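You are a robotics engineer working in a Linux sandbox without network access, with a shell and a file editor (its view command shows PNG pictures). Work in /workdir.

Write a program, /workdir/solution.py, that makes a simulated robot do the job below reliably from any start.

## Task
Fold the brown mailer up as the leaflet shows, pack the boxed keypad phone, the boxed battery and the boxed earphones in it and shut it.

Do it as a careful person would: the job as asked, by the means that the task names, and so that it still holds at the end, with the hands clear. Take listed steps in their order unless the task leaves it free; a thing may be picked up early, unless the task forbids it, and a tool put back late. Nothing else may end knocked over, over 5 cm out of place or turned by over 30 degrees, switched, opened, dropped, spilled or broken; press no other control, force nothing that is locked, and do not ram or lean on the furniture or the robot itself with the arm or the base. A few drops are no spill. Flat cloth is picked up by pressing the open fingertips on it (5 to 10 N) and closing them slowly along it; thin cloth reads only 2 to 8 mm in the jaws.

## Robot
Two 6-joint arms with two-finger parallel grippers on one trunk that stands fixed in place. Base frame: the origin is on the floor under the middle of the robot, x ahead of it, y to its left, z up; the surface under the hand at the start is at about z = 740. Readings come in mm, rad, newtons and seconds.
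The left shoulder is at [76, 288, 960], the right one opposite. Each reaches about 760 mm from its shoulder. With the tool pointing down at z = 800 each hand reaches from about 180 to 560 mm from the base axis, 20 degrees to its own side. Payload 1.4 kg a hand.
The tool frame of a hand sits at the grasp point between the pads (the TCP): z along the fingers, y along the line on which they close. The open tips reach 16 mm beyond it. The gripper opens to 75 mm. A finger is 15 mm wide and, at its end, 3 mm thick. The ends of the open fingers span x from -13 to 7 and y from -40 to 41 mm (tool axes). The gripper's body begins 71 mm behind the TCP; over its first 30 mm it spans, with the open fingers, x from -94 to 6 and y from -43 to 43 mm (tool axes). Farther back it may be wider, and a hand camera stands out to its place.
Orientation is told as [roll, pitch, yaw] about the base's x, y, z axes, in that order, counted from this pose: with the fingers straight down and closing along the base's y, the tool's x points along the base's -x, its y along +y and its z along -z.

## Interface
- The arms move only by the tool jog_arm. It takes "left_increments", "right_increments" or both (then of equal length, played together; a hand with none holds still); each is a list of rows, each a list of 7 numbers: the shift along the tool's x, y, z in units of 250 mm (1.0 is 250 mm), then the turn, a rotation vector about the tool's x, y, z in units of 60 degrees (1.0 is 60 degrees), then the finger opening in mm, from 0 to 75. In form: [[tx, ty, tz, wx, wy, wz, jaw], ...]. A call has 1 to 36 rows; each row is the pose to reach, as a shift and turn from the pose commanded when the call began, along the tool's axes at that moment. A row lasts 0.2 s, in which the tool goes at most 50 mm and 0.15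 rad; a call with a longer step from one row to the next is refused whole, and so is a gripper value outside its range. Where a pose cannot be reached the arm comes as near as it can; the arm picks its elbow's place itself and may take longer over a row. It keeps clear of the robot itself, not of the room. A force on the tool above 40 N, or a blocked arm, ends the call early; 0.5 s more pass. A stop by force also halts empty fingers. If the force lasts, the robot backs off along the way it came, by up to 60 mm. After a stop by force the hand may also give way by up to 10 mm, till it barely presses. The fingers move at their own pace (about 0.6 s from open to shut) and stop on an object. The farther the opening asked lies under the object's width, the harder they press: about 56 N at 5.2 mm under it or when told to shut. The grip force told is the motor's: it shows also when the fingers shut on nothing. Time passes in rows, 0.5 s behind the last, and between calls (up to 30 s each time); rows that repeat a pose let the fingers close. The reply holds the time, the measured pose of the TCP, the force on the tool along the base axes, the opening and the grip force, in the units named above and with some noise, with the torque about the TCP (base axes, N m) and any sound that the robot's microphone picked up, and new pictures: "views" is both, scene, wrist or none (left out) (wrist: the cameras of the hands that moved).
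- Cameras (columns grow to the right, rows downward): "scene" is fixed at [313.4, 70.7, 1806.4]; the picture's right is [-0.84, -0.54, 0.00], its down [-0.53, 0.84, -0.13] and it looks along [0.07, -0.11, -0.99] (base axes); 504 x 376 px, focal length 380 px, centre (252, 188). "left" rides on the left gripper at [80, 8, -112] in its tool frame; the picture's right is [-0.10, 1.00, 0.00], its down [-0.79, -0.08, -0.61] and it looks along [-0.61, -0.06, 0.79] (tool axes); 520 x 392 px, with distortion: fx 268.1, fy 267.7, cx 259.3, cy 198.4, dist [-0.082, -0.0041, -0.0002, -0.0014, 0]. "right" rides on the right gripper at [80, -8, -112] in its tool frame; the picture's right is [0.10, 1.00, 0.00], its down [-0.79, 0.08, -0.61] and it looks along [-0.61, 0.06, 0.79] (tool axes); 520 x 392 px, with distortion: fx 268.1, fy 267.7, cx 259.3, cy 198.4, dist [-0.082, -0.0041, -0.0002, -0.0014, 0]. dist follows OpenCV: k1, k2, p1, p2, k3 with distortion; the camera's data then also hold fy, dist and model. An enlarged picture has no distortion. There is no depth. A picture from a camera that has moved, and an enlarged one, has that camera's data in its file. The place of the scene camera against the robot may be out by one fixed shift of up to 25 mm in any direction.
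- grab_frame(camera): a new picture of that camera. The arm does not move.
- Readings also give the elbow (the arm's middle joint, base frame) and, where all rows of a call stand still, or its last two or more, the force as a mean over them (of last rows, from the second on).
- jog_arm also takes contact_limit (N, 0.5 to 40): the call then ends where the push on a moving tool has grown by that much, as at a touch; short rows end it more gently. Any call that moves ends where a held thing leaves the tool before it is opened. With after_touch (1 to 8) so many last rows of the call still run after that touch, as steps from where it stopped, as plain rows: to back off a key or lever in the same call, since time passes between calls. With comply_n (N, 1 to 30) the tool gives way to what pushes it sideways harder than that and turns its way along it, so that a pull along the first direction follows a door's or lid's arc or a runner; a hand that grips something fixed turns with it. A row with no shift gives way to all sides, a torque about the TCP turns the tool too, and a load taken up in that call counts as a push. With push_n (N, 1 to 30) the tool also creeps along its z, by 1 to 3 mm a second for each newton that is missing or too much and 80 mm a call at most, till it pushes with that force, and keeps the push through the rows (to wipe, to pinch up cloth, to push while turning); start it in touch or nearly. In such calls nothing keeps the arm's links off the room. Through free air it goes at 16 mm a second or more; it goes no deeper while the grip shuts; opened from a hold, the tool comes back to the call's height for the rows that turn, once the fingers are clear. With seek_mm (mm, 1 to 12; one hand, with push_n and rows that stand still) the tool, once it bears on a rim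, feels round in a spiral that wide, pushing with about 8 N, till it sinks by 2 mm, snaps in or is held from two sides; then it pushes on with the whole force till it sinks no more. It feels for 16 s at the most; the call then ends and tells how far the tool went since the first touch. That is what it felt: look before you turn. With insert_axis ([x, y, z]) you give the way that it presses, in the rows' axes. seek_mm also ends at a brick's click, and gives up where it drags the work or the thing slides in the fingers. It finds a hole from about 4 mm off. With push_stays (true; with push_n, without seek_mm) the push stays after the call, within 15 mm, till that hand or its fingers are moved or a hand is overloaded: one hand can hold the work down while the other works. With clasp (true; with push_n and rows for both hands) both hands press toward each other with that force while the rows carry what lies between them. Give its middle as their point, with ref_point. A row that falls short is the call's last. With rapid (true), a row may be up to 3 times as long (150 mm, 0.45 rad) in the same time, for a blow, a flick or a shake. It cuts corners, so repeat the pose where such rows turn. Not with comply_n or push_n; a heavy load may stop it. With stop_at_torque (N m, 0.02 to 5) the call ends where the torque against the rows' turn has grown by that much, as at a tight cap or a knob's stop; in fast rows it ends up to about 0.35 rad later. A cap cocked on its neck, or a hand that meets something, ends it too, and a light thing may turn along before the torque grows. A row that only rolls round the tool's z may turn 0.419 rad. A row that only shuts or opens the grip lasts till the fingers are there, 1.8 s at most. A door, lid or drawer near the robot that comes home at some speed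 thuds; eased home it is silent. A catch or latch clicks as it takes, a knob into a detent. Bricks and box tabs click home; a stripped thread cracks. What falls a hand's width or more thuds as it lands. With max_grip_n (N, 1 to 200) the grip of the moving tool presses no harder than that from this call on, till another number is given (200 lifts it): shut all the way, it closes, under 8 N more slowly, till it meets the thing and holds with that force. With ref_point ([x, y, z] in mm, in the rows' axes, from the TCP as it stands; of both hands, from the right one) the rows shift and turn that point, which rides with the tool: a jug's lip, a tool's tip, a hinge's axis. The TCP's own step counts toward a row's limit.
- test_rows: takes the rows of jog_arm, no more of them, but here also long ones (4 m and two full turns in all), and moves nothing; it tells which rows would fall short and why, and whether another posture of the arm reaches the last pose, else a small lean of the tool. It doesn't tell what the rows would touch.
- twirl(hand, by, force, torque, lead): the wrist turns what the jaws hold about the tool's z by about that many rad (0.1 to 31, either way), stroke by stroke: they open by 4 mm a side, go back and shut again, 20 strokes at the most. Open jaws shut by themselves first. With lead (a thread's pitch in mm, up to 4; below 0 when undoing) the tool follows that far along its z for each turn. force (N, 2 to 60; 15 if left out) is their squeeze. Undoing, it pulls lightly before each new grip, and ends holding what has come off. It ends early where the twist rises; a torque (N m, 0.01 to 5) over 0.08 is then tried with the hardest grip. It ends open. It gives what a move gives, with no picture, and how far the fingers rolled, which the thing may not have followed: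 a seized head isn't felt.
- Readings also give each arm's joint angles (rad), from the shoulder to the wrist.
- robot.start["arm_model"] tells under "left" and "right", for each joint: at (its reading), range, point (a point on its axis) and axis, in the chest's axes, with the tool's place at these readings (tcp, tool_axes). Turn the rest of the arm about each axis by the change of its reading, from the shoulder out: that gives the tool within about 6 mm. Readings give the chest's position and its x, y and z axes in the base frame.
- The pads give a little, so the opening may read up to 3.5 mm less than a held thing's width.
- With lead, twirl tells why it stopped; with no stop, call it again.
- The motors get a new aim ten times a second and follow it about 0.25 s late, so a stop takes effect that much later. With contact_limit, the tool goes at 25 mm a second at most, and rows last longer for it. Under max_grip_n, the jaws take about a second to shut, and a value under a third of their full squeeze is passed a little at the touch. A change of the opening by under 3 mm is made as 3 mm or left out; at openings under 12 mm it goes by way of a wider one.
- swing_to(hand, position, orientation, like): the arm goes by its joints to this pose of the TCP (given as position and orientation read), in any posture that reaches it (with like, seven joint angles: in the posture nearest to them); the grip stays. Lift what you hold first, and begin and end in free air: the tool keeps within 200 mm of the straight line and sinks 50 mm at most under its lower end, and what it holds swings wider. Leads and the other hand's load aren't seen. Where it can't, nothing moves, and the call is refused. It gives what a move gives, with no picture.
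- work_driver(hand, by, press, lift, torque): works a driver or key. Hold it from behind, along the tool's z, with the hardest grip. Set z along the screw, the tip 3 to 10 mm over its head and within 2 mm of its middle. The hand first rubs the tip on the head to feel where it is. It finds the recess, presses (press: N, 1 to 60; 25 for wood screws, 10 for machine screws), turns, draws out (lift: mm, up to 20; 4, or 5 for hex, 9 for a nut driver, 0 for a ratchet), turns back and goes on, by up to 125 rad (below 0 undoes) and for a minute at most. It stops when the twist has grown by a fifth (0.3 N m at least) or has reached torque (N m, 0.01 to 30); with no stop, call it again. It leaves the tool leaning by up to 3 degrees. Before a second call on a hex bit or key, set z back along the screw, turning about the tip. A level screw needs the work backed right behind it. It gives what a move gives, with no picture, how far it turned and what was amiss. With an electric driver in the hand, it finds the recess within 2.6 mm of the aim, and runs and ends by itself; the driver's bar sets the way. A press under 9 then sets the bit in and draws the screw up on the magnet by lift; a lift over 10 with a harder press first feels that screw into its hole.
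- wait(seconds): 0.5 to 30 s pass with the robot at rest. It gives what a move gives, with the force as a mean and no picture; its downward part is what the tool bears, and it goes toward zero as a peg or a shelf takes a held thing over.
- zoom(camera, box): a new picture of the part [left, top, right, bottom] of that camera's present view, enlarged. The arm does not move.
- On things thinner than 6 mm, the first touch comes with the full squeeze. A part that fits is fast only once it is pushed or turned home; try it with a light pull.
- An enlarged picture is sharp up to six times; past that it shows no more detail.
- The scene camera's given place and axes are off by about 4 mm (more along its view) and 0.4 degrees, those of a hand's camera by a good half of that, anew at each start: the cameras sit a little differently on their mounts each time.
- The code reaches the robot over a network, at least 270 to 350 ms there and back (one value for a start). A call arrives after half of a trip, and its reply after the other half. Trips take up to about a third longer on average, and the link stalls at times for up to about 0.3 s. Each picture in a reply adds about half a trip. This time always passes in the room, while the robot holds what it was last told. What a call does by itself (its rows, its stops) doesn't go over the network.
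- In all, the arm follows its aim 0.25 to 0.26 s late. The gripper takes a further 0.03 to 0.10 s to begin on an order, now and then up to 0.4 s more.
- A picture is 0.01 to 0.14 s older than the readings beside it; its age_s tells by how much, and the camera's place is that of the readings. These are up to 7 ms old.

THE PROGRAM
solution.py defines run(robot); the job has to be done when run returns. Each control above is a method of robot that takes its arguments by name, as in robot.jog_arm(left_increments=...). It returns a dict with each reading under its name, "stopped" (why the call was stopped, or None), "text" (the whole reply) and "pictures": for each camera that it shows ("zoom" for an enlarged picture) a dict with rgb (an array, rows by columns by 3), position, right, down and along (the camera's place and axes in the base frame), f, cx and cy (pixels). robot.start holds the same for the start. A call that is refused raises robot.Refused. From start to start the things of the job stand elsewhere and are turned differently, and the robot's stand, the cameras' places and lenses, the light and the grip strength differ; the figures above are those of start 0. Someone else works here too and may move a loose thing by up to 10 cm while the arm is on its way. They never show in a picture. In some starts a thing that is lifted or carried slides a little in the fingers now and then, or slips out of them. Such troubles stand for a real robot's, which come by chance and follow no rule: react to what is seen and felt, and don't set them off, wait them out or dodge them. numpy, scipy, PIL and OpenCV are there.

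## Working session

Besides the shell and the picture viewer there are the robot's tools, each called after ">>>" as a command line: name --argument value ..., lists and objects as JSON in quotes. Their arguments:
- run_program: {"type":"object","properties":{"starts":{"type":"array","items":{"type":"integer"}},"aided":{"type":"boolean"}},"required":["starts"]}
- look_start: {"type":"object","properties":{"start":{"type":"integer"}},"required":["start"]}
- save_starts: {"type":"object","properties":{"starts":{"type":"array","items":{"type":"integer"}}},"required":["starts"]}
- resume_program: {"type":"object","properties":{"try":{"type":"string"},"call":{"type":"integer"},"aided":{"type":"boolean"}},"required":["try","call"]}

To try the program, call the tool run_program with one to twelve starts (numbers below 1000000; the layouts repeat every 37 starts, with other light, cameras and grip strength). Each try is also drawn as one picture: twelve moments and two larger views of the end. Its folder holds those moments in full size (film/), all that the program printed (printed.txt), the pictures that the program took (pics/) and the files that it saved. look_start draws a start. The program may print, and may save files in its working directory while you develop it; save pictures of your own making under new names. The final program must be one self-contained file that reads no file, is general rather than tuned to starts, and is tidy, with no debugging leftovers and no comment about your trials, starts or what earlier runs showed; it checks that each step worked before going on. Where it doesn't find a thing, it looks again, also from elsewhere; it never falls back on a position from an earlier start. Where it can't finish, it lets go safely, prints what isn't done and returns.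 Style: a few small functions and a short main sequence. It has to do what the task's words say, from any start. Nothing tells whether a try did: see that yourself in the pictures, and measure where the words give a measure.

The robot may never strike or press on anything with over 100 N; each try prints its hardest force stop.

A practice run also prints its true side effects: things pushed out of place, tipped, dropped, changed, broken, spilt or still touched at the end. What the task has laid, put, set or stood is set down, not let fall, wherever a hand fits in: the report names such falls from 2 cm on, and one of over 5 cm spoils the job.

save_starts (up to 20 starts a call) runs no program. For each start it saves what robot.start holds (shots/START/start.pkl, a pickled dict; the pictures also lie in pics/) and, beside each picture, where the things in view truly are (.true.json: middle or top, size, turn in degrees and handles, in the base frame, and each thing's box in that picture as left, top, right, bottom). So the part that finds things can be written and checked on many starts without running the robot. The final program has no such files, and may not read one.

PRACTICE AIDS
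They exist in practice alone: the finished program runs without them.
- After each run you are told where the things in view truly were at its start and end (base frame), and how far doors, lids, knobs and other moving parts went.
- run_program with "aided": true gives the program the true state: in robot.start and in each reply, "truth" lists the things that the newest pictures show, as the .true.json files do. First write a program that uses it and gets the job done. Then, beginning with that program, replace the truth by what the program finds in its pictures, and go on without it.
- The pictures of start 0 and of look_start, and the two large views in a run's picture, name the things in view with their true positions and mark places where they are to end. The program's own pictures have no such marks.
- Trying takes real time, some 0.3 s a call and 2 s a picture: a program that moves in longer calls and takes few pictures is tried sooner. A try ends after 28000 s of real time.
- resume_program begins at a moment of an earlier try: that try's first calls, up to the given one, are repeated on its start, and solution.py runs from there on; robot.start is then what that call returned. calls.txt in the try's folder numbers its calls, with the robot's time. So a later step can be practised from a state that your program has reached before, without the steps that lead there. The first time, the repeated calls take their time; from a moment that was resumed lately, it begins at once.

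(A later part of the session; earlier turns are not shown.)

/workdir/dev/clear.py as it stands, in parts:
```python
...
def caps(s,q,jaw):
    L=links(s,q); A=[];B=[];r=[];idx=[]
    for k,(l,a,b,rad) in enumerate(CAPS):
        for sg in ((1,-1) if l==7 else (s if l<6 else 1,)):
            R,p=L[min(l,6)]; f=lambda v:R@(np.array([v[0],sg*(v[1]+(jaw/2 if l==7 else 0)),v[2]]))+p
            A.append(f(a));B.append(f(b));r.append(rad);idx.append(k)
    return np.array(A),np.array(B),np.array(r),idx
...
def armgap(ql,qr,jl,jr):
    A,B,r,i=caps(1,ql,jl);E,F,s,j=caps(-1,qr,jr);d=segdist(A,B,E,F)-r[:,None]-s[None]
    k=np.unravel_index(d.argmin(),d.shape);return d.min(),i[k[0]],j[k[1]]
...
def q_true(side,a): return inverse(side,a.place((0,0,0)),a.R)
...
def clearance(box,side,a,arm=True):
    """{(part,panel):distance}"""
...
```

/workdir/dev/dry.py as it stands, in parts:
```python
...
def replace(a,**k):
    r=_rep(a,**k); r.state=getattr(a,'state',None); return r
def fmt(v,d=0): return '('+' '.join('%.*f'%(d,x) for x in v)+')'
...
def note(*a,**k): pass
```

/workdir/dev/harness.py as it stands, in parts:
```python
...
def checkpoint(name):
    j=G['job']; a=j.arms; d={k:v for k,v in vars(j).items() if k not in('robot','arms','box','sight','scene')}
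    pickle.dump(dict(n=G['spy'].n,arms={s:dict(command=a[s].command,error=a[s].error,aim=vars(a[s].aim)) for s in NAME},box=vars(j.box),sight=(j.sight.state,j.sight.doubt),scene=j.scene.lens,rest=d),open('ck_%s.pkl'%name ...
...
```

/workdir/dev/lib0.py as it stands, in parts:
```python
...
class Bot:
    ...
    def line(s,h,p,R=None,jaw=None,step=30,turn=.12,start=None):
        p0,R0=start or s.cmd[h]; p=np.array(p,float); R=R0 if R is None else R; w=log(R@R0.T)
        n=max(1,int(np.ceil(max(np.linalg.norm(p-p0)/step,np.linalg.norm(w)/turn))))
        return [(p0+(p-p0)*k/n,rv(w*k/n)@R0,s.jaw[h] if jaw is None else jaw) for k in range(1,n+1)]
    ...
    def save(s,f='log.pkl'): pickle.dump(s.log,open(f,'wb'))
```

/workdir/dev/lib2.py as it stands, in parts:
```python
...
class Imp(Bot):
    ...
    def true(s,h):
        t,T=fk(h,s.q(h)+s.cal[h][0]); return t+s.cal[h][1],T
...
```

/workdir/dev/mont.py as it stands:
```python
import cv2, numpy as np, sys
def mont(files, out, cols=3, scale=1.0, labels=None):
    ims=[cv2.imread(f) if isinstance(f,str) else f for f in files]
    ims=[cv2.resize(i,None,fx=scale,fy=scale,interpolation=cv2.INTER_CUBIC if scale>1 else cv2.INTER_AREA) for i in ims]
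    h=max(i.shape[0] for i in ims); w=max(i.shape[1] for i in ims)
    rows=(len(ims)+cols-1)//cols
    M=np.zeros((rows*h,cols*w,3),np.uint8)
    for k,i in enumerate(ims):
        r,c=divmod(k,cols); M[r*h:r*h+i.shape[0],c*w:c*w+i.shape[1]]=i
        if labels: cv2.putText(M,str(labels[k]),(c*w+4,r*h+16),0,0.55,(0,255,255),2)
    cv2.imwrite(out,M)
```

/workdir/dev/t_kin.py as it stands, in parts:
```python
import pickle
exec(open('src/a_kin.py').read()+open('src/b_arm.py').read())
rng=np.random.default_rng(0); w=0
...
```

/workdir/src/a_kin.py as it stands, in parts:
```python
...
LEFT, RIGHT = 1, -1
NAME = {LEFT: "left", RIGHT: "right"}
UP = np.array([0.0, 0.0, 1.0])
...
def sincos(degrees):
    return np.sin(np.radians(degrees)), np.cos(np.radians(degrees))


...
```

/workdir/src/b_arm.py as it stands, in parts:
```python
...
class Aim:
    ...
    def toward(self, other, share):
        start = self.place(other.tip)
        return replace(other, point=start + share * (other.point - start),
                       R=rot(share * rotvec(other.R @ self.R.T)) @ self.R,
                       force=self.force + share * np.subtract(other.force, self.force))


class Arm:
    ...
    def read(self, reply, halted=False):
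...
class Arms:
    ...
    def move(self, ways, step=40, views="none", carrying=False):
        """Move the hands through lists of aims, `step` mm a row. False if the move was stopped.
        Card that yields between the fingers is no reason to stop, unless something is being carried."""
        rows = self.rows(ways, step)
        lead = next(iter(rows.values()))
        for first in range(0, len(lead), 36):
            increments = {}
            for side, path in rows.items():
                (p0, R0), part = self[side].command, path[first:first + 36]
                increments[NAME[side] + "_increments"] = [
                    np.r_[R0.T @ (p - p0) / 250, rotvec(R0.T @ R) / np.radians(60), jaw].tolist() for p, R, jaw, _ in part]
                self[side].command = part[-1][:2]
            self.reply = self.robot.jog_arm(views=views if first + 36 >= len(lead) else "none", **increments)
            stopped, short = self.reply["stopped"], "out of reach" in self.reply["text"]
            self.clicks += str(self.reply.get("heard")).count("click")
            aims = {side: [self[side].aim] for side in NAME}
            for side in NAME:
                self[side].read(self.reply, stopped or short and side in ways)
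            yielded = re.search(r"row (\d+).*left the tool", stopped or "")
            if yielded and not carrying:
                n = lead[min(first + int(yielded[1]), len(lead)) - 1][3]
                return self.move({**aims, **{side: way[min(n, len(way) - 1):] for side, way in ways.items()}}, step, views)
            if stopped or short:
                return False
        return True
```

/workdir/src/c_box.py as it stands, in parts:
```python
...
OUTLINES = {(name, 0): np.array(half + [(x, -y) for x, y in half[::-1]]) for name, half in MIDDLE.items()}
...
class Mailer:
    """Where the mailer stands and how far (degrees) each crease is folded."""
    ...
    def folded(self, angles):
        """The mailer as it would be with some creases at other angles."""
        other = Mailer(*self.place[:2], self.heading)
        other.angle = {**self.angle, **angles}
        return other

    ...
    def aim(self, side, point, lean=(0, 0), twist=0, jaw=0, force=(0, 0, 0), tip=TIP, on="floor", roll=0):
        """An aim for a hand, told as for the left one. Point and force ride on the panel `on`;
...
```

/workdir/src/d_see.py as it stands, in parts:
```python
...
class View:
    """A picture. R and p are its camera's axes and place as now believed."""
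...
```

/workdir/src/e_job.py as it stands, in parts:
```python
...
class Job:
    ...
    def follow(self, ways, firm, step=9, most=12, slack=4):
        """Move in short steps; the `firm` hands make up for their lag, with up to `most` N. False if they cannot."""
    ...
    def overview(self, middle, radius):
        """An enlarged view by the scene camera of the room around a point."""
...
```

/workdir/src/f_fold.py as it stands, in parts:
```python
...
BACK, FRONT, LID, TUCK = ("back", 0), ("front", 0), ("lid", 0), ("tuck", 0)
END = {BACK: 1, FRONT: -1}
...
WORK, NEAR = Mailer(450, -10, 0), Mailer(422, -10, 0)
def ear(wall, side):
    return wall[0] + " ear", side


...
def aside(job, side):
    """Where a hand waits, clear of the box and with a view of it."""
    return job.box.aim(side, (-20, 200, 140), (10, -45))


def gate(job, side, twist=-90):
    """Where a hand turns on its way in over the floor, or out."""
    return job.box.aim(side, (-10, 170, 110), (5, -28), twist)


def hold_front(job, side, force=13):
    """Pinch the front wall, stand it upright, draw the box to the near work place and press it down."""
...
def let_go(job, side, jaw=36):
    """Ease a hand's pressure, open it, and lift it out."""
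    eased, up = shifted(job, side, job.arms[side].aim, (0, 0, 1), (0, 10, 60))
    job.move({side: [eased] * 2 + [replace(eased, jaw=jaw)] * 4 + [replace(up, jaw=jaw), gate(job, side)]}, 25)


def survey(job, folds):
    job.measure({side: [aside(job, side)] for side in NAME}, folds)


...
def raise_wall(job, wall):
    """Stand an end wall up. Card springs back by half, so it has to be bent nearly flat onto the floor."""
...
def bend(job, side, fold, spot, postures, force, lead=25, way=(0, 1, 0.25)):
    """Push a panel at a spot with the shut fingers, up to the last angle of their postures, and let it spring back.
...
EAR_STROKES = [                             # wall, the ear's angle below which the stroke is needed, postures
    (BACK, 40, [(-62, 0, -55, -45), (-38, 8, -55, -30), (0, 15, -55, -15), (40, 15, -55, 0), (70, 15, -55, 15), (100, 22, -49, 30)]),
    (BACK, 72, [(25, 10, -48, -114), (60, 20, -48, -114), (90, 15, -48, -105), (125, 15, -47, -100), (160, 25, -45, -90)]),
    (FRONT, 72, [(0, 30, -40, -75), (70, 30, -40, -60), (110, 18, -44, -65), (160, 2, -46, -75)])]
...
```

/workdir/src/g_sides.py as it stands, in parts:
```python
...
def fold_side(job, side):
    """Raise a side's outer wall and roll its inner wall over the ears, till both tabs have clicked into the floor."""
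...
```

```bash
cd /workdir && cat > dev/p4.py <<'E'
from dry import *
box=Mailer(430,-10,0); box.angle.update({BACK:88,FRONT:89,LID:1,**{ear(w,s):89 for w in END for s in NAME},**{(n,s):a for n,a in (('outer',90),('rim',81),('inner',98),('wing',75)) for s in NAME}})
side=1
H=box.aim(-1,(-20,81,65),(22,-52),0,0,(0,0,-15)); qh=q_true(-1,H)[0]
for tw,y in ((-90,40),(90,-10),(90,20)):
  for al in (-15,0,15,30):
    out=[]
    for t,lid in ((0,1),(15,-20),(60,-35),(100,-40),(135,-42)):
        b=box.folded({TUCK:t,LID:lid}); a=b.aim(side,(268,y,1.5),(0,-al),tw,6,on='tuck',roll=-t-lid+2)
        q,m=q_true(side,a); c=clearance(b,side,a); k=min(((v,k) for k,v in c.items() if k[0] not in('tip','fing') or k[1] not in('tuc','lid')))
        out.append('%d m%.2f q%s %s%.0f g%.0f'%(t,m,fmt(q[3:],1),'-'.join(k[1]),k[0],armgap(q,qh,6,0)[0]))
    print(tw,y,al,*out,sep='|')
E
python dev/p4.py
```

```text
-90|40|-15|0 m-1.54 q(1.9 1.8 -0.9) body-tuc25 g117|15 m-2.41 q(1.9 1.7 -0.9) body-tuc25 g130|60 m-0.76 q(1.5 2.0 -0.8) body-tuc25 g88|100 m0.65 q(0.4 2.5 -0.9) body-tuc25 g51|135 m0.33 q(-1.2 2.7 -1.6) body-wR19 g32
-90|40|0|0 m-1.03 q(1.8 1.6 -0.9) arm-tuc43 g130|15 m-1.93 q(1.8 1.5 -1.0) body-tuc51 g137|60 m-0.11 q(1.4 1.8 -1.0) body-tuc51 g106|100 m0.91 q(-0.0 2.2 -1.1) tip-wL46 g71|135 m0.19 q(-1.3 2.4 -1.6) body-wR42 g48
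-90|40|15|0 m-0.51 q(1.7 1.3 -1.0) body-tuc47 g153|15 m-1.41 q(1.7 1.3 -1.1) body-tuc47 g153|60 m0.43 q(0.9 1.6 -1.0) body-tuc47 g132|100 m0.85 q(-0.3 1.9 -1.2) fing-wL45 g95|135 m0.07 q(-1.5 2.0 -1.6) body-wL31 g61
-90|40|30|0 m0.01 q(1.5 1.1 -1.0) body-tuc42 g169|15 m-0.89 q(1.6 1.0 -1.1) body-tuc42 g179|60 m0.86 q(0.7 1.3 -1.1) body-tuc42 g158|100 m0.79 q(-0.5 1.6 -1.3) fing-wL33 g122|135 m-0.01 q(-1.5 1.7 -1.6) body-wL12 g86
90|-10|-15|0 m-1.33 q(1.9 1.8 2.2) body-tuc47 g108|15 m-2.23 q(2.0 1.7 2.1) body-tuc47 g100|60 m-0.40 q(1.6 2.0 2.3) body-tuc47 g87|100 m-0.13 q(0.2 2.4 2.2) body-tuc47 g33|135 m0.18 q(-1.4 2.7 1.5) body-lid40 g-12
90|-10|0|0 m-0.69 q(1.8 1.6 2.1) arm-tuc43 g134|15 m-1.58 q(1.8 1.5 2.1) arm-tuc49 g137|60 m-0.06 q(1.1 1.8 2.1) body-tuc51 g121|100 m0.07 q(-0.1 2.1 2.0) fing-wL40 g63|135 m0.09 q(-1.4 2.3 1.6) fing-wL16 g14
90|-10|15|0 m-0.14 q(1.7 1.3 2.1) body-tuc32 g127|15 m-0.97 q(1.7 1.3 2.0) body-tuc32 g140|60 m0.03 q(0.8 1.5 2.0) body-tuc32 g142|100 m0.18 q(-0.4 1.8 1.9) fing-wL11 g96|135 m0.05 q(-1.5 1.9 1.6) body-wL-9 g48
90|-10|30|0 m0.02 q(1.2 1.1 2.0) body-tuc16 g127|15 m-0.39 q(1.6 1.0 2.0) body-tuc16 g138|60 m0.09 q(0.6 1.2 2.0) body-tuc16 g143|100 m0.24 q(-0.5 1.5 1.8) body-wL-15 g128|135 m0.07 q(-1.5 1.6 1.6) body-wL-31 g87
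90|20|-15|0 m-1.04 q(1.9 1.8 2.2) body-tuc47 g122|15 m-1.94 q(2.0 1.7 2.1) body-tuc47 g116|60 m-0.14 q(1.6 2.0 2.2) body-tuc47 g110|100 m-0.07 q(0.1 2.4 2.1) body-tuc47 g48|135 m0.11 q(-1.4 2.6 1.5) fing-wL27 g15
90|20|0|0 m-0.46 q(1.8 1.6 2.1) arm-tuc47 g158|15 m-1.36 q(1.8 1.5 2.0) arm-tuc50 g155|60 m-0.01 q(1.0 1.8 2.1) body-tuc51 g142|100 m0.11 q(-0.2 2.1 1.9) fing-wL32 g83|135 m0.03 q(-1.5 2.3 1.6) fing-wL4 g42
90|20|15|0 m0.02 q(1.5 1.3 2.0) body-tuc40 g154|15 m-0.80 q(1.7 1.3 2.0) body-tuc40 g165|60 m0.08 q(0.8 1.5 2.0) body-tuc40 g168|100 m0.21 q(-0.4 1.8 1.8) fing-wL10 g117|135 m-0.00 q(-1.5 1.9 1.6) fing-wL-34 g78
90|20|30|0 m0.09 q(1.2 1.1 2.0) body-tuc30 g155|15 m-0.28 q(1.6 1.0 1.9) body-tuc30 g165|60 m0.14 q(0.5 1.2 1.9) fing-wL29 g168|100 m0.27 q(-0.5 1.4 1.8) fing-wL-40 g152|135 m0.02 q(-1.5 1.5 1.6) fing-wL-47 g110
```

```bash
cd /workdir && cat > src/i_lid.py <<'E'


# ---------------------------------------------------------------- the lid

WING_STROKE = [(0, 5, -60, -25), (60, 10, -60, -10), (100, 18, -58, 0), (140, 30, -52, -15)]
TUCK_ROLL = [(0, 0, -55), (30, -2, -48), (60, -18, -35), (100, -36, -18), (140, -45, -5)]     # tuck, lid, hand's lean


def fold_wing(job, side):
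    hold_front(job, -side)
    bend(job, side, ("wing", side), (168, 125), WING_STROKE, 1.5, 15)
    let_go(job, -side)
    survey(job, {LID: (-10, 40), ("wing", side): (30, 110)})


def fold_tuck(job):
    """Take the tuck flap loosely between the fingers and turn the hand about its crease, leaning the lid back for room."""
    def fork(angle, jaw=6, out=0, lid=None):
        back, lean = read(TUCK_ROLL, angle)
        lid = back if lid is None else lid
        s, c = sincos(-lean)
        return job.box.folded({TUCK: angle, LID: lid}).aim(LEFT, (263 + out * c, 45 + out * s, 1.5), (0, lean), -90, jaw, on="tuck", roll=-angle - lid)

    def rim(z, down=0):
        return job.box.aim(RIGHT, (-20, 81, z), (22, -52), 0, 0, (0, -0.15 * down, -down))
    lid, peak, rest = job.box.angle[LID], TUCK_ROLL[-1][0], 80
    job.move({LEFT: [fork(0, 50, 130, lid), fork(0, 50, 65, lid)], RIGHT: [gate(job, RIGHT, 0), rim(85)]})
    job.move({LEFT: [fork(0, 50, 0, lid)] + [fork(0)] * 4, RIGHT: [rim(70), rim(66, 1), rim(65, 14)]}, 15); note('fork', LEFT, RIGHT)
    for angle in (30, 60, 80, 100, 120, peak):
        job.follow({LEFT: [fork(angle)]}, [LEFT], step=25, most=4, slack=8); note('%d' % angle, LEFT)
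    job.move({LEFT: [fork(110, lid=-25), fork(rest, lid=-10)] + [fork(rest, 30, 0, -10)] * 2 + [fork(rest, 30, 70, -10)]}, 15); note('off', LEFT, RIGHT)
    job.move({RIGHT: [rim(66), rim(95)], LEFT: [gate(job, LEFT, -45)]})
    survey(job, {LID: (-35, 20), TUCK: (30, 110)})
E
cat > dev/x16.py <<'E'
def main(job):
    for side in NAME: fold_wing(job,side)
    checkpoint('wings')
    fold_tuck(job); checkpoint('creased')
    job.overview(job.box.place,200)
def PRE(job):
    job.box.angle.update({BACK:88,FRONT:89,LID:1,**{ear(w,s):89 for w in END for s in NAME},**{(n,s):a for n,a in (('outer',90),('rim',81),('inner',98)) for s in NAME}}); job.arms.state=dict(job.box.angle); job.move({s:[aside(job,s)] for s in NAME})
RESUME=('051_start30','side-1')
E
./dry x16 at=430,-10,0
```

```text
hold_front:61 r.tip-fro=-9@3
hold_front:65 r.tip-fro=-9@0
bend:224 l.tip-wL=-8@0
let_go:72 r.tip-fro=-10@0
hold_front:61 l.tip-fro=-10@3
hold_front:65 l.tip-fro=-10@0
bend:224 r.tip-wR=-8@0
let_go:72 l.tip-fro=-10@0
fold_tuck:27 l m0.08[0:q4+0]
fold_tuck:30 l m0.02[0:q4+5]
fold_tuck:31 l m0.07[0:q4+0]
rows 277 aims 94
```

```bash
cd /workdir && sed -i 's/(140, -45, -5)/(138, -48, -5)/' src/i_lid.py && ./mk x16
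```

```text
(no output)
```

>>> resume_program --try "051_start30" --call 402 --aided true

```text
start 30: the program ran to its end; ended at 913 s after 70 calls; force stops 0; side effects: none; picture: runs/052_start30/film.png
truly, at the start (base frame, mm): brown mailer middle [409.0, -78.0, 741.0], turned -84.0 degrees; boxed keypad phone middle [569.0, 327.0, 749.0], turned 131.0 degrees; brown mailer inside top [413.0, -78.0, 743.0], turned -84.0 degrees; boxed battery middle [599.0, -274.0, 748.0], turned 30.0 degrees; boxed earphones middle [608.0, -383.0, 748.0], turned -61.0 degrees; brown mailer left front ear middle [308.0, 34.0, 741.0], turned to -0.0 degrees (shut 90.0, open 0.0); brown mailer left outer wall middle [396.0, 51.0, 741.0], turned to -0.0 degrees (shut 90.0, open 0.0); brown mailer left wall top middle [393.0, 86.0, 741.0], turned to 0.0 degrees (shut 90.0, open 0.0); brown mailer left inner wall middle [390.0, 120.0, 741.0], turned to 0.0 degrees (shut 90.0, open 0.0); brown mailer front wall middle [319.0, -87.0, 741.0], turned to 0.0 degrees (shut 90.0, open 0.0); brown mailer left back ear middle [486.0, 51.0, 741.0], turned to 0.0 degrees (shut 90.0, open 0.0); brown mailer back wall middle [499.0, -70.0, 741.0], turned to -0.0 degrees (shut 90.0, open 0.0); brown mailer right front ear middle [332.0, -208.0, 741.0], turned to -0.0 degrees (shut 90.0, open 0.0); brown mailer right outer wall middle [421.0, -208.0, 741.0], turned to -0.0 degrees (shut 90.0, open 0.0); brown mailer left lid wing middle [577.0, 49.0, 741.0], turned to 0.0 degrees (shut 90.0, open 0.0); brown mailer right inner wall middle [428.0, -277.0, 741.0], turned to 0.0 degrees (shut 90.0, open 0.0)
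truly, at the end (base frame, mm): brown mailer middle [480.0, -19.0, 741.0], turned -102.0 degrees; boxed keypad phone middle [569.0, 324.0, 749.0], turned 132.0 degrees; brown mailer inside top [484.0, -20.0, 743.0], turned -102.0 degrees; boxed battery middle [599.0, -274.0, 748.0], turned 30.0 degrees; boxed earphones middle [608.0, -383.0, 748.0], turned -61.0 degrees; brown mailer right lid wing middle [494.0, -121.0, 862.0], turned to 66.4 degrees (shut 90.0, open 0.0); brown mailer right wall top middle [460.0, -112.0, 804.0], turned to 94.3 degrees (shut 90.0, open 0.0); brown mailer right outer wall middle [459.0, -116.0, 773.0], turned to 89.6 degrees (shut 90.0, open 0.0); brown mailer right inner wall middle [461.0, -109.0, 773.0], turned to 85.0 degrees (shut 90.0, open 0.0); brown mailer left wall top middle [500.0, 74.0, 805.0], turned to 80.6 degrees (shut 90.0, open 0.0); brown mailer left lid wing middle [535.0, 67.0, 862.0], turned to 66.7 degrees (shut 90.0, open 0.0); brown mailer left outer wall middle [501.0, 77.0, 773.0], turned to 89.6 degrees (shut 90.0, open 0.0); brown mailer left inner wall middle [499.0, 70.0, 775.0], turned to 98.7 degrees (shut 90.0, open 0.0); brown mailer tuck flap middle [511.0, -26.0, 935.0], turned to 54.2 degrees (shut 90.0, open 0.0); brown mailer lid middle [535.0, -31.0, 862.0], turned to 0.5 degrees (shut 90.0, open 0.0); brown mailer front wall middle [422.0, -7.0, 773.0], turned to 89.8 degrees (shut 90.0, open 0.0)
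truly, parts that move: brown mailer left front ear turns from 90 (shut) to 0 (open) degrees: -0 at the start, -0 to 90 on the way, 89.5 at the end; brown mailer left outer wall turns from 90 (shut) to 0 (open) degrees: -0 at the start, -0 to 90.4 on the way, 89.6 at the end; brown mailer left wall top turns from 90 (shut) to 0 (open) degrees: 0 at the start, 0 to 92.9 on the way, 80.6 at the end; brown mailer left inner wall turns from 90 (shut) to 0 (open) degrees: 0 at the start, 0 to 102.3 on the way, 98.7 at the end; brown mailer front wall turns from 90 (shut) to 0 (open) degrees: 0 at the start, 0 to 91.2 on the way, 89.8 at the end; brown mailer left back ear turns from 90 (shut) to 0 (open) degrees: 0 at the start, 0 to 90.1 on the way, 89.5 at the end; brown mailer back wall turns from 90 (shut) to 0 (open) degrees: -0 at the start, -0 to 92.3 on the way, 91.1 at the end; brown mailer right front ear turns from 90 (shut) to 0 (open) degrees: -0 at the start, -0 to 90 on the way, 89.5 at the end
406  see 173 (426.1 -7.5) -0.3 /(439 -13) -1 bac=90.0/89.2
408 at l(75 123 109) F(0.3 -0.2 -0.1) M(440 -13) h-1 t0 wL=1.2 feR=89.5 fro=89.7 iR=98.5 rR=80.8 oR=89.6 rL=80.4 beR=89.5 beL=89.5 oL=89.6 iL=98.8
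418 peak l(29 58 111) F(1.1 -1.5 0.2)  wL=131 lid=-2.8
419 off l(23 184 145) F(-0.5 0.2 0.2)  wL=66.9 bac=89.2 lid=-1.5 wR=1.2
421  see 461 (425.8 -11.4) -0.8 /(439 -13) -1 lid=-1.6/None wL=74.0/66.9
425  see 182 (425.8 -11.6) -0.9 /(439 -13) -1 bac=89.7/89.3
427 at r(74 124 104) F(0.4 -0.1 0.4) M(439 -14) h-1 t0 feL=89.5
440 peak r(31 59 111) F(1.4 -1.2 0.9) M(440 -12) h0 t0 wR=130.3 lid=-2.6
441 off r(23 182 146) F(-0.4 1.3 1.3) M(440 -13) h0 t0 wR=66.6 lid=-1.5
443  see 470 (424.2 -7.9) -0.1 /(438 -13) -1 lid=-1.6/None wR=63.9/66.6
== checkpoint wings 443 t=861
445 fork l(61 47 202) F(0.1 -0.2 -0.1) w6 r(-25 81 61) F(-0.4 -0.5 -11.8) M(438 -13) h-1 t0 rR=90.8 iR=88.5 lid=0.5
448 30 l(48 45 202) F(2.9 -2.3 -2.2) w6 M(439 -13) h-1 t0 rR=91.8 iR=87.5 tuc=13.6 lid=5.1
450 60 l(74 42 196) F(4.2 -1.5 -2.7) w6 M(444 -16) h-4 t0 tuc=38.8 lid=-2.9 bac=88.1
451 80 l(92 42 188) F(3.3 -1.0 -2.0) w6 M(444 -16) h-5 t0 tuc=59.9 lid=-9.2 bac=86
  STOP 452 stopped in row 2 (left hand): the held thing left the tool; the commanded pose is now the measured o
456 100 l(106 43 178) F(-0.9 0.1 -4.4) w6 M(481 -20) h-13 t0 lid=4.6
464 120 l(114 43 177) F(0.5 -0.1 -6.5) w6  tuc=78.5 lid=1.1
468 138 l(120 41 175) F(0.7 -0.2 -8.3) w6  tuc=96.5 lid=-2.2
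469 off l(-4 76 204) F(-3.2 1.2 1.2) w30 r(-21 81 62) F(-0.3 -1.0 -12.2) M(480 -19) h-12 t0 rR=94.3 iR=85.1 tuc=54.2 lid=0.5 bac=91.1
471  see 431 (464.8 -15.9) -11.5 /(480 -19) -12 lid=3.3/None tuc=51.0/None
== checkpoint creased 471 t=911
```

```bash
cd /workdir && python - <<'E'
s=open('src/b_arm.py').read()
old=s[s.index("                n = lead[min(first"):s.index("            if stopped or short:")]
new='''                n = lead[min(first + int(yielded[1]), len(lead)) - 1][3]
                holding = {side: way for side, way in aims.items() if side not in ways}
                return ((not holding or self.move(holding, step)) and
                        self.move({side: way[min(n, len(way) - 1):] for side, way in ways.items()}, step, views))
'''
s=s.replace(old,new)
open('src/b_arm.py','w').write(s)
E
ls shots | tr '\n' ' '; ls shots/30 shots/30/pics; cat dev/tops2.py | head -50; cat shots/30/pics/000_scene.true.json | head -c 900
```

```text
0 1 10 100 1000 11 12 13 14 15 16 17 18 19 2 20 21 22 23 24 25 26 27 28 29 3 30 31 32 33 34 35 36 37 4 5 54321 6 63 7 777777 8 9 shots/30:
pics
start.pkl

shots/30/pics:
000_left.json
000_left.png
000_left.true.json
000_right.json
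000_right.png
000_right.true.json
000_scene.json
000_scene.png
000_scene.true.json
import sys; sys.path.insert(0,'dev')
from lib0 import *
import cv2
from mont import mont
from fit0 import proj,OUT
S=4.
def top(c,z=740,x0=900,y0=600,n=(225,330)):
    R=np.c_[c['right'],c['down'],c['along']]
    I,J=np.mgrid[:n[0],:n[1]]; X=np.c_[x0-S*I.ravel(),y0-S*J.ravel(),np.full(I.size,z)]
    u=proj(c,R,np.array(c['position']),X).astype('f4').reshape(*n,2)
    return cv2.remap(c['rgb'][...,::-1],u[...,0],u[...,1],1)
ims=[]
for k in range(37):
    s=pickle.load(open(f'shots/{k}/start.pkl','rb')); im=np.ascontiguousarray(top(s['pictures']['scene']))
    px=lambda P:np.c_[(600-P[:,1])/S,(900-P[:,0])/S].astype('i4')
    cv2.polylines(im,[px(OUT@rz(-90)[:2,:2].T+[390,0])],True,(0,255,0),1)
    ims.append(im)
mont(ims[:20],'dev/a.png',5,1,list(range(20))); mont(ims[20:],'dev/b.png',5,1,list(range(20,37)))
{"time_s": 0.0, "things": [{"name": "brown mailer", "centre": [409.0, -78.0, 741.0], "size": [196.0, 118.0, 3.0], "yaw": -84.0, "tilt": 0, "foot_top_z": [740.0, 743.0], "box": [205, 201, 285, 275]}, {"name": "boxed keypad phone", "centre": [569.0, 327.0, 749.0], "size": [124.0, 54.0, 19.0], "yaw": 131.0, "tilt": 0, "foot_top_z": [740.0, 759.0], "box": [154, 101, 196, 122]}, {"name": "brown mailer inside", "top": [413.0, -78.0, 743.0], "size": [152.0, 91.0], "yaw": -84.0}, {"name": "boxed battery", "centre": [599.0, -274.0, 748.0], "size": [68.0, 44.0, 16.0], "yaw": 30.0, "tilt": 0, "foot_top_z": [740.0, 756.0], "box": [331, 215, 350, 242]}, {"name": "boxed earphones", "centre": [608.0, -383.0, 748.0], "size": [72.0, 46.0, 17.0], "yaw": -61.0, "tilt": 0, "foot_top_z": [740.0, 757.0], "box": [359, 240, 388, 261]}, {"name": "brown mailer left front ear", "centre": [308.0, 34.0, 741.0], "han
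```

```bash
cd /workdir && sed -i 's/S=4\./S=4.6/; s/x0=900,y0=600,n=(225,330)/x0=1000,y0=690,n=(210,300)/; s/(600-P\[:,1\])\/S,(900-P\[:,0\])\/S/(690-P[:,1])\/S,(1000-P[:,0])\/S/; s/+\[390,0\]/+[400,-10]/' dev/tops2.py && python dev/tops2.py && python - <<'E'
import json,numpy as np
for k in range(37):
    T={t['name']:t for t in json.load(open(f'shots/{k}/pics/000_scene.true.json'))['things']}
    print(k,*['%s(%d,%d,%d) r%d'%(n[6],*T[n]['centre'][:2],T[n]['yaw'],np.hypot(T[n]['centre'][0]-60,abs(T[n]['centre'][1])-300)) if n in T else '-' for n in('boxed keypad phone','boxed battery','boxed earphones')],[n for n in T if 'mailer' not in n and 'boxed' not in n] or '',end=' | ' if k%2==0 else '\n')
E
```

```text
0 k(357,338,-62) r299 b(449,-376,73) r396 e(305,-235,156) r253  | 1 k(494,449,-7) r458 b(425,-171,-40) r387 e(296,-182,12) r263 
2 k(358,413,-28) r318 b(493,-331,-169) r434 e(254,-331,-172) r196  | 3 k(340,376,-123) r290 b(298,-237,177) r246 e(544,-175,116) r499 
4 k(386,368,-7) r333 b(284,-298,-64) r224 e(416,-293,92) r356  | 5 k(289,370,124) r239 b(356,-301,-72) r296 e(270,-254,86) r214 
6 k(283,392,17) r241 b(288,-248,72) r233 e(431,-211,-111) r381  | 7 k(426,388,98) r376 b(370,-238,-9) r316 e(557,-141,109) r521 
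8 k(662,327,-50) r602 b(402,-280,-163) r342 e(564,-329,-128) r504  | 9 k(486,363,77) r430 b(366,-229,166) r314 e(512,-364,63) r456 
10 k(359,304,-42) r299 b(348,-367,-27) r295 e(518,-336,117) r459  | 11 k(504,367,145) r449 b(416,-261,-101) r358 e(632,-224,-53) r577 
12 k(392,409,149) r349 b(447,-202,6) r399 e(554,-300,20) r494  | 13 k(477,375,84) r423 b(546,-321,-58) r486 e(544,-226,91) r489 
14 k(370,388,108) r322 b(566,-305,0) r506 e(605,-218,-90) r551  | 15 k(298,322,-100) r239 b(301,-325,114) r242 e(445,-323,171) r385 
16 k(452,376,-105) r399 b(343,-290,-64) r283 e(459,-213,16) r408  | 17 k(332,307,115) r272 b(231,-201,-85) r197 e(311,-433,-157) r284 
18 k(435,355,-84) r379 b(427,-272,80) r368 e(652,-356,-152) r594  | 19 k(518,394,165) r467 b(544,-319,125) r484 e(699,-279,-90) r639 
20 k(294,328,110) r235 b(263,-208,-117) r222 e(384,-326,-24) r325  | 21 k(354,382,123) r305 b(586,-216,-38) r532 e(350,-328,-29) r291 
22 k(347,306,130) r287 b(596,-214,29) r542 e(441,-424,-127) r400  | 23 k(713,-169,-18) r666 b(143,-497,-4) r213 e(306,-545,-2) r347 
24 k(407,358,-51) r351 b(344,-275,134) r285 e(469,-312,-137) r409  | 25 k(667,-74,-38) r647 b(143,-520,-139) r235 e(254,-584,-12) r343 
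26 k(380,378,-12) r329 b(430,-277,-48) r370 e(615,-252,-84) r557  | 27 k(625,-26,44) r627 b(224,-463,67) r231 e(226,-310,147) r166 
28 k(482,450,-29) r447 b(350,-181,91) r313 e(423,-315,9) r363  | 29 k(584,281,-85) r524 b(367,-325,-35) r308 e(507,-222,70) r453 
30 k(569,327,131) r509 b(599,-274,30) r539 e(608,-383,-61) r554  | 31 k(383,388,-63) r334 b(541,-358,-160) r484 e(636,-279,-11) r576 
32 k(367,417,48) r328 b(445,-300,-165) r385 e(594,-212,-43) r541  | 33 k(465,436,-5) r427 b(660,-146,35) r619 e(402,-333,-103) r343 
34 k(284,423,-159) r255 b(212,-262,-58) r156 e(372,-238,-70) r318  | 35 k(321,362,105) r268 b(526,-316,-74) r466 e(301,-343,-79) r244 
36 k(388,433,-72) r353 b(447,-255,17) r389 e(293,-211,-89) r249  | 
```

View /workdir/dev/a.png

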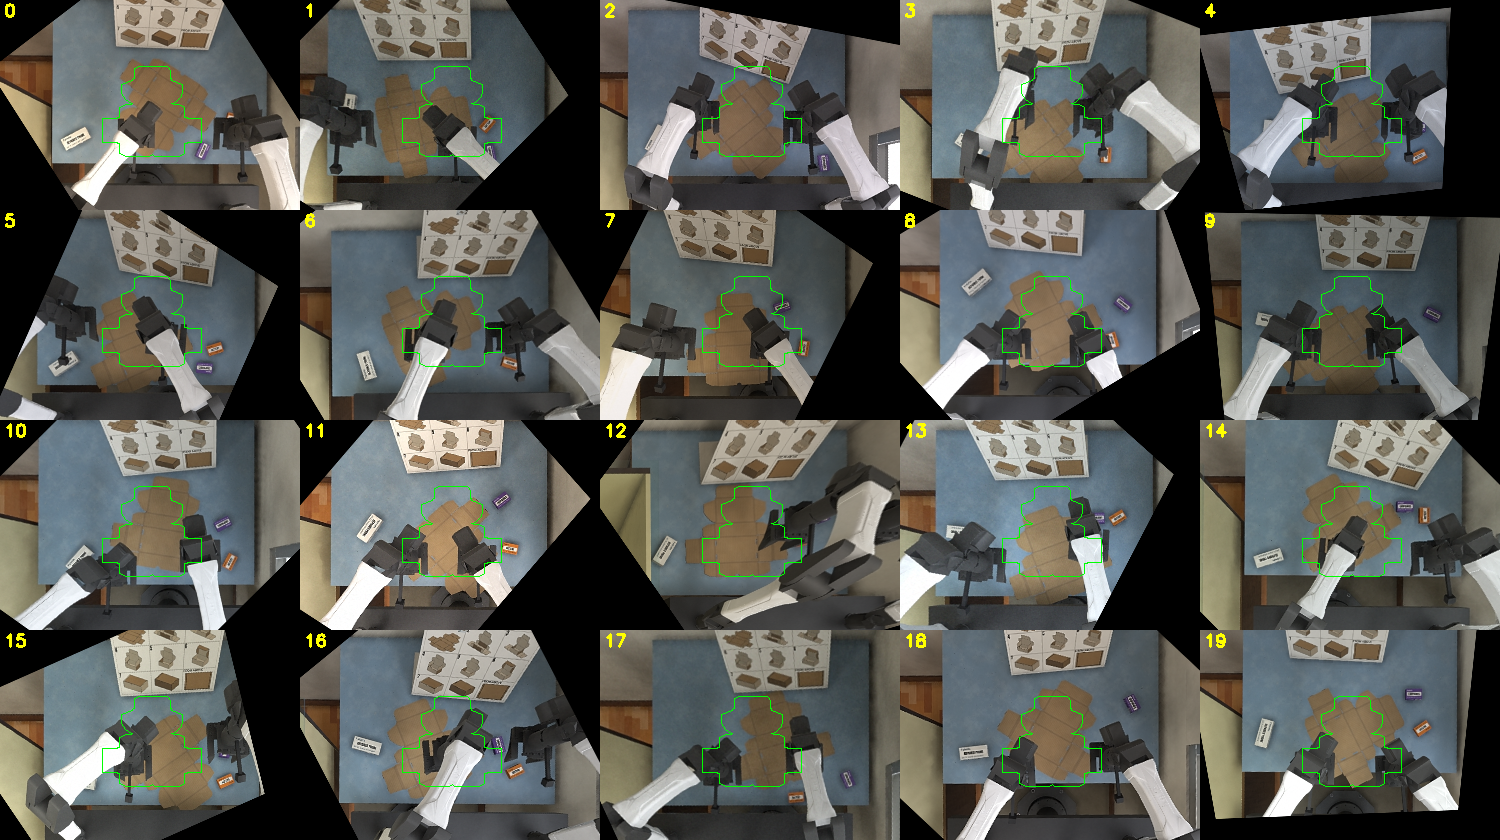

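View /workdir/dev/b.png

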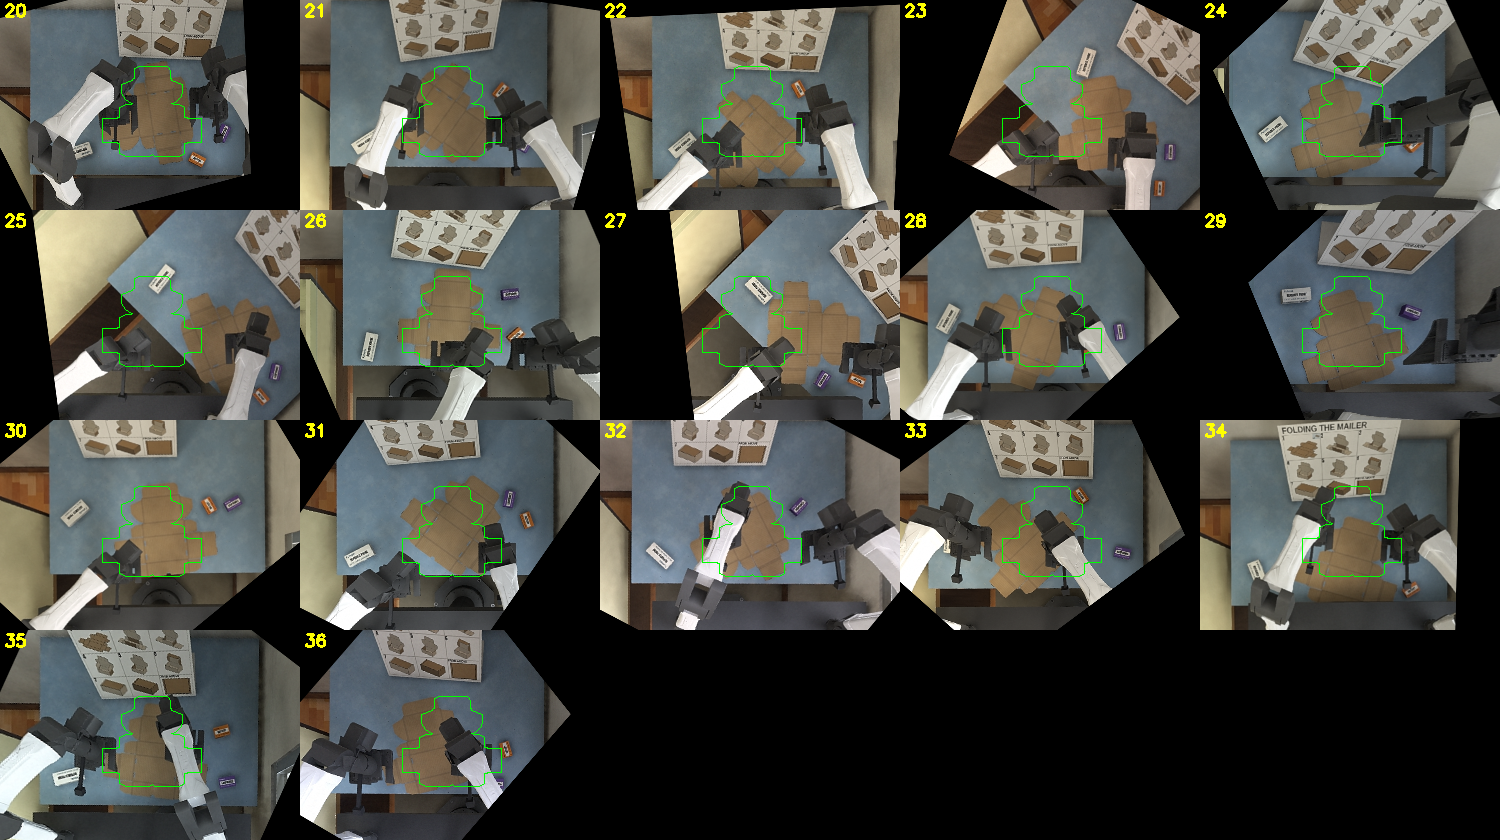

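```bash
cd /workdir && cat > dev/x17.py <<'E'
def main(job):
    b=job.box
    raise_wall(job,BACK); b.place=WORK.place.copy(); raise_wall(job,FRONT)
    b.angle.update({BACK:85,FRONT:88,LID:1,**{ear(w,s):0 for w in END for s in NAME}}); job.arms.state=dict(b.angle)
    for s in NAME:
        hold_front(job,-s)
        for wall, below, postures in EAR_STROKES: bend(job, s, ear(wall, s), (74 * END[wall], 139), postures, 1.5, 25 + 5 * END[wall])
        let_go(job,-s); survey(job,{})
    for s in NAME: fold_side(job,s)
    for s in NAME: fold_wing(job,s)
    fold_tuck(job)
    Z=np.full((90,110),999.); prev=None
    for place,h,st,A in job.arms.all:
        for s,a in A.items():
            for t in ((.5,1) if prev else (1,)):
                aa=prev[s].toward(a,t) if prev else a
                X=np.concatenate([np.r_[P+[0,aa.jaw/2,0],(P+[0,aa.jaw/2,0])*[1,-1,1]] if n in('tip','fing') else P for n,P in CLOUD.items()])@aa.R.T+aa.place((0,0,0))
                A_,B_,r,i=caps(s,q_true(s,aa)[0],0); Y=(A_[:7]+(B_-A_)[:7]*np.linspace(0,1,12)[:,None,None]-r[:7,None]*UP).reshape(-1,3); X=np.r_[X,Y]
                I=np.clip(np.round((X[:,:2]+[0,550])/10).astype(int),0,[89,109]); np.minimum.at(Z,(I[:,0],I[:,1]),X[:,2]-740)
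        prev=A
    np.save('/workdir/dev/zone.npy',Z)
    im=np.full(Z.shape+(3,),255,'u1'); im[Z<60]=(200,255,200); im[Z<42]=(0,220,255); im[Z<30]=(0,120,255); im[Z<20]=(0,0,200)
    im=cv2.resize(im[::-1,::-1],None,fx=8,fy=8,interpolation=0); px=lambda P:np.int32(np.c_[(545-P[:,1])*.8,(895-P[:,0])*.8])
    for v in range(-500,501,100): cv2.line(im,*map(tuple,px(np.array([[0,v],[900,v]]))),(180,180,180)); cv2.putText(im,str(v),tuple(px(np.array([[110,v]]))[0]),0,.4,(0,0,0))
    for v in range(100,900,100): cv2.line(im,*map(tuple,px(np.array([[v,-550],[v,550]]))),(180,180,180)); cv2.putText(im,str(v),tuple(px(np.array([[v,540]]))[0]),0,.4,(0,0,0))
    for o in OUTLINES.values(): cv2.polylines(im,[px(o+[400,-10])],True,(255,0,0))
    cv2.imwrite('/workdir/dev/a.png',im[100:640]); sys.exit()
def PRE(job):
    job.move({s:[aside(job,s)] for s in NAME})
    type(job.arms).clicks=property(lambda s,c=[0]:(c.__setitem__(0,c[0]+1),c[0])[1])
E
./dry x17 at=400,-10,0
```

```text
Traceback (most recent call last):
  File "/workdir/./dry", line 28, in <module>
    globals()[o.get('f','main')](job)
    ~~~~~~~~~~~~~~~~~~~~~~~~~~~~^^^^^
  File "x", line 3, in main
    from dry import *
        ^^^^^^^^^^^^^
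  File "/workdir/src/f_fold.py", line 201, in raise_wall
    raise Failed("the %s wall does not stay up" % wall[0])
dry.Failed: the back wall does not stay up
```

View /workdir/dev/a.png

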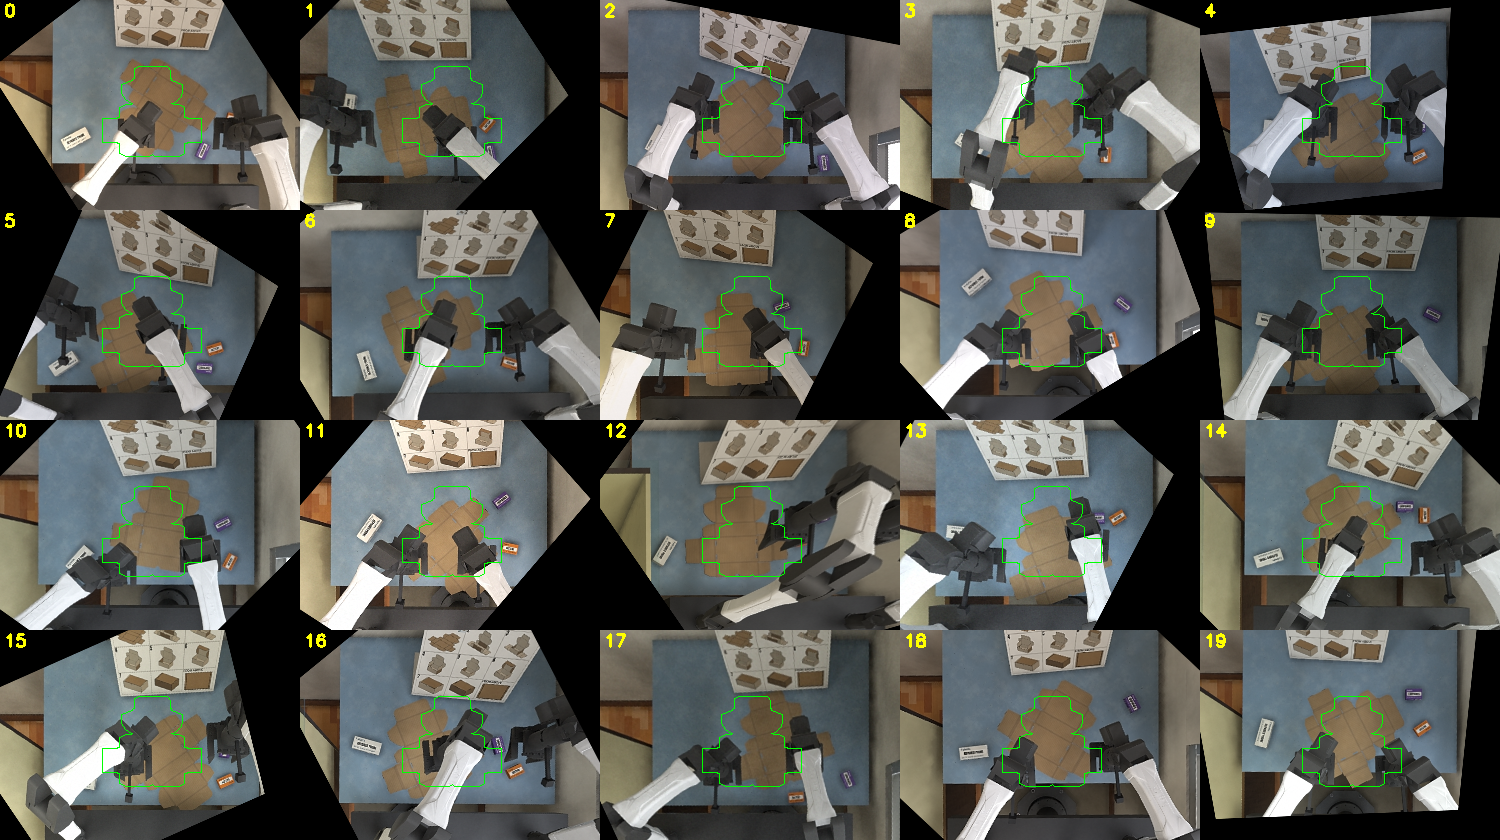

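```bash
cd /workdir && sed -i 's/if s.box.angle\[f\]>60: return/if s.box.angle[f]>75: return/' dry && ./dry x17 at=400,-10,0 && cp dev/a.png dev/zone.png
```

```text
(no output)
```

View /workdir/dev/zone.png

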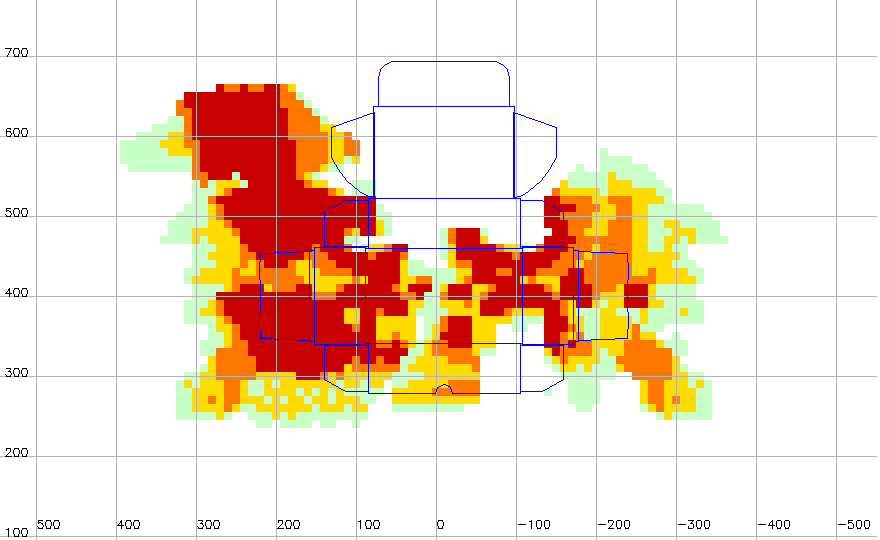

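```bash
cd /workdir && cat > dev/v7.py <<'E'
from dry import *
import pickle,json
rows={}
ims=[]
for k in list(range(38))+[63,100,1000,54321,777777]:
    s=pickle.load(open(f'shots/{k}/start.pkl','rb'))
    for cam in ('scene','left','right'):
        v=View(s['pictures'][cam]); T={t['name']:t for t in json.load(open(f'shots/{k}/pics/000_{cam}.true.json'))['things']}
        L=np.log(v.rgb); F=np.stack([L[...,0]-L[...,2],L[...,1]-(L[...,0]+L[...,2])/2,L.mean(2)],-1)
        blue=(F[...,0]<-.15)&(F[...,1]>0); tab=np.median(F[blue],0); rows.setdefault('table',[]).append(tab)
        card=(F[...,0]-tab[0]>.8); 
        if cam!='scene' and card.sum()>20000: rows.setdefault('card',[]).append(np.median(F[card],0)-tab)
        for n,t in T.items():
            if 'boxed' in n and 'box' in t:
                l,tp,r,b=t['box']
                if cam!='scene' and l>2 and tp>2 and r<517 and b<389 and len(ims)<30 and k%2==0:
                    c=s['pictures'][cam]['rgb'][max(tp-8,0):b+8,max(l-8,0):r+8,::-1]; ims.append(cv2.resize(c,None,fx=140/max(c.shape),fy=140/max(c.shape),interpolation=2))
for n,r in rows.items(): print(n,np.percentile(r,[0,10,50,90,100],axis=0).T)
mont(ims,'dev/c.png',8)
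E
python dev/v7.py
```

```text
table [[-0.37 -0.29 -0.23 -0.17 -0.15]
 [ 0.    0.01  0.03  0.05  0.06]
 [ 4.3   4.54  4.73  4.92  5.04]]
```

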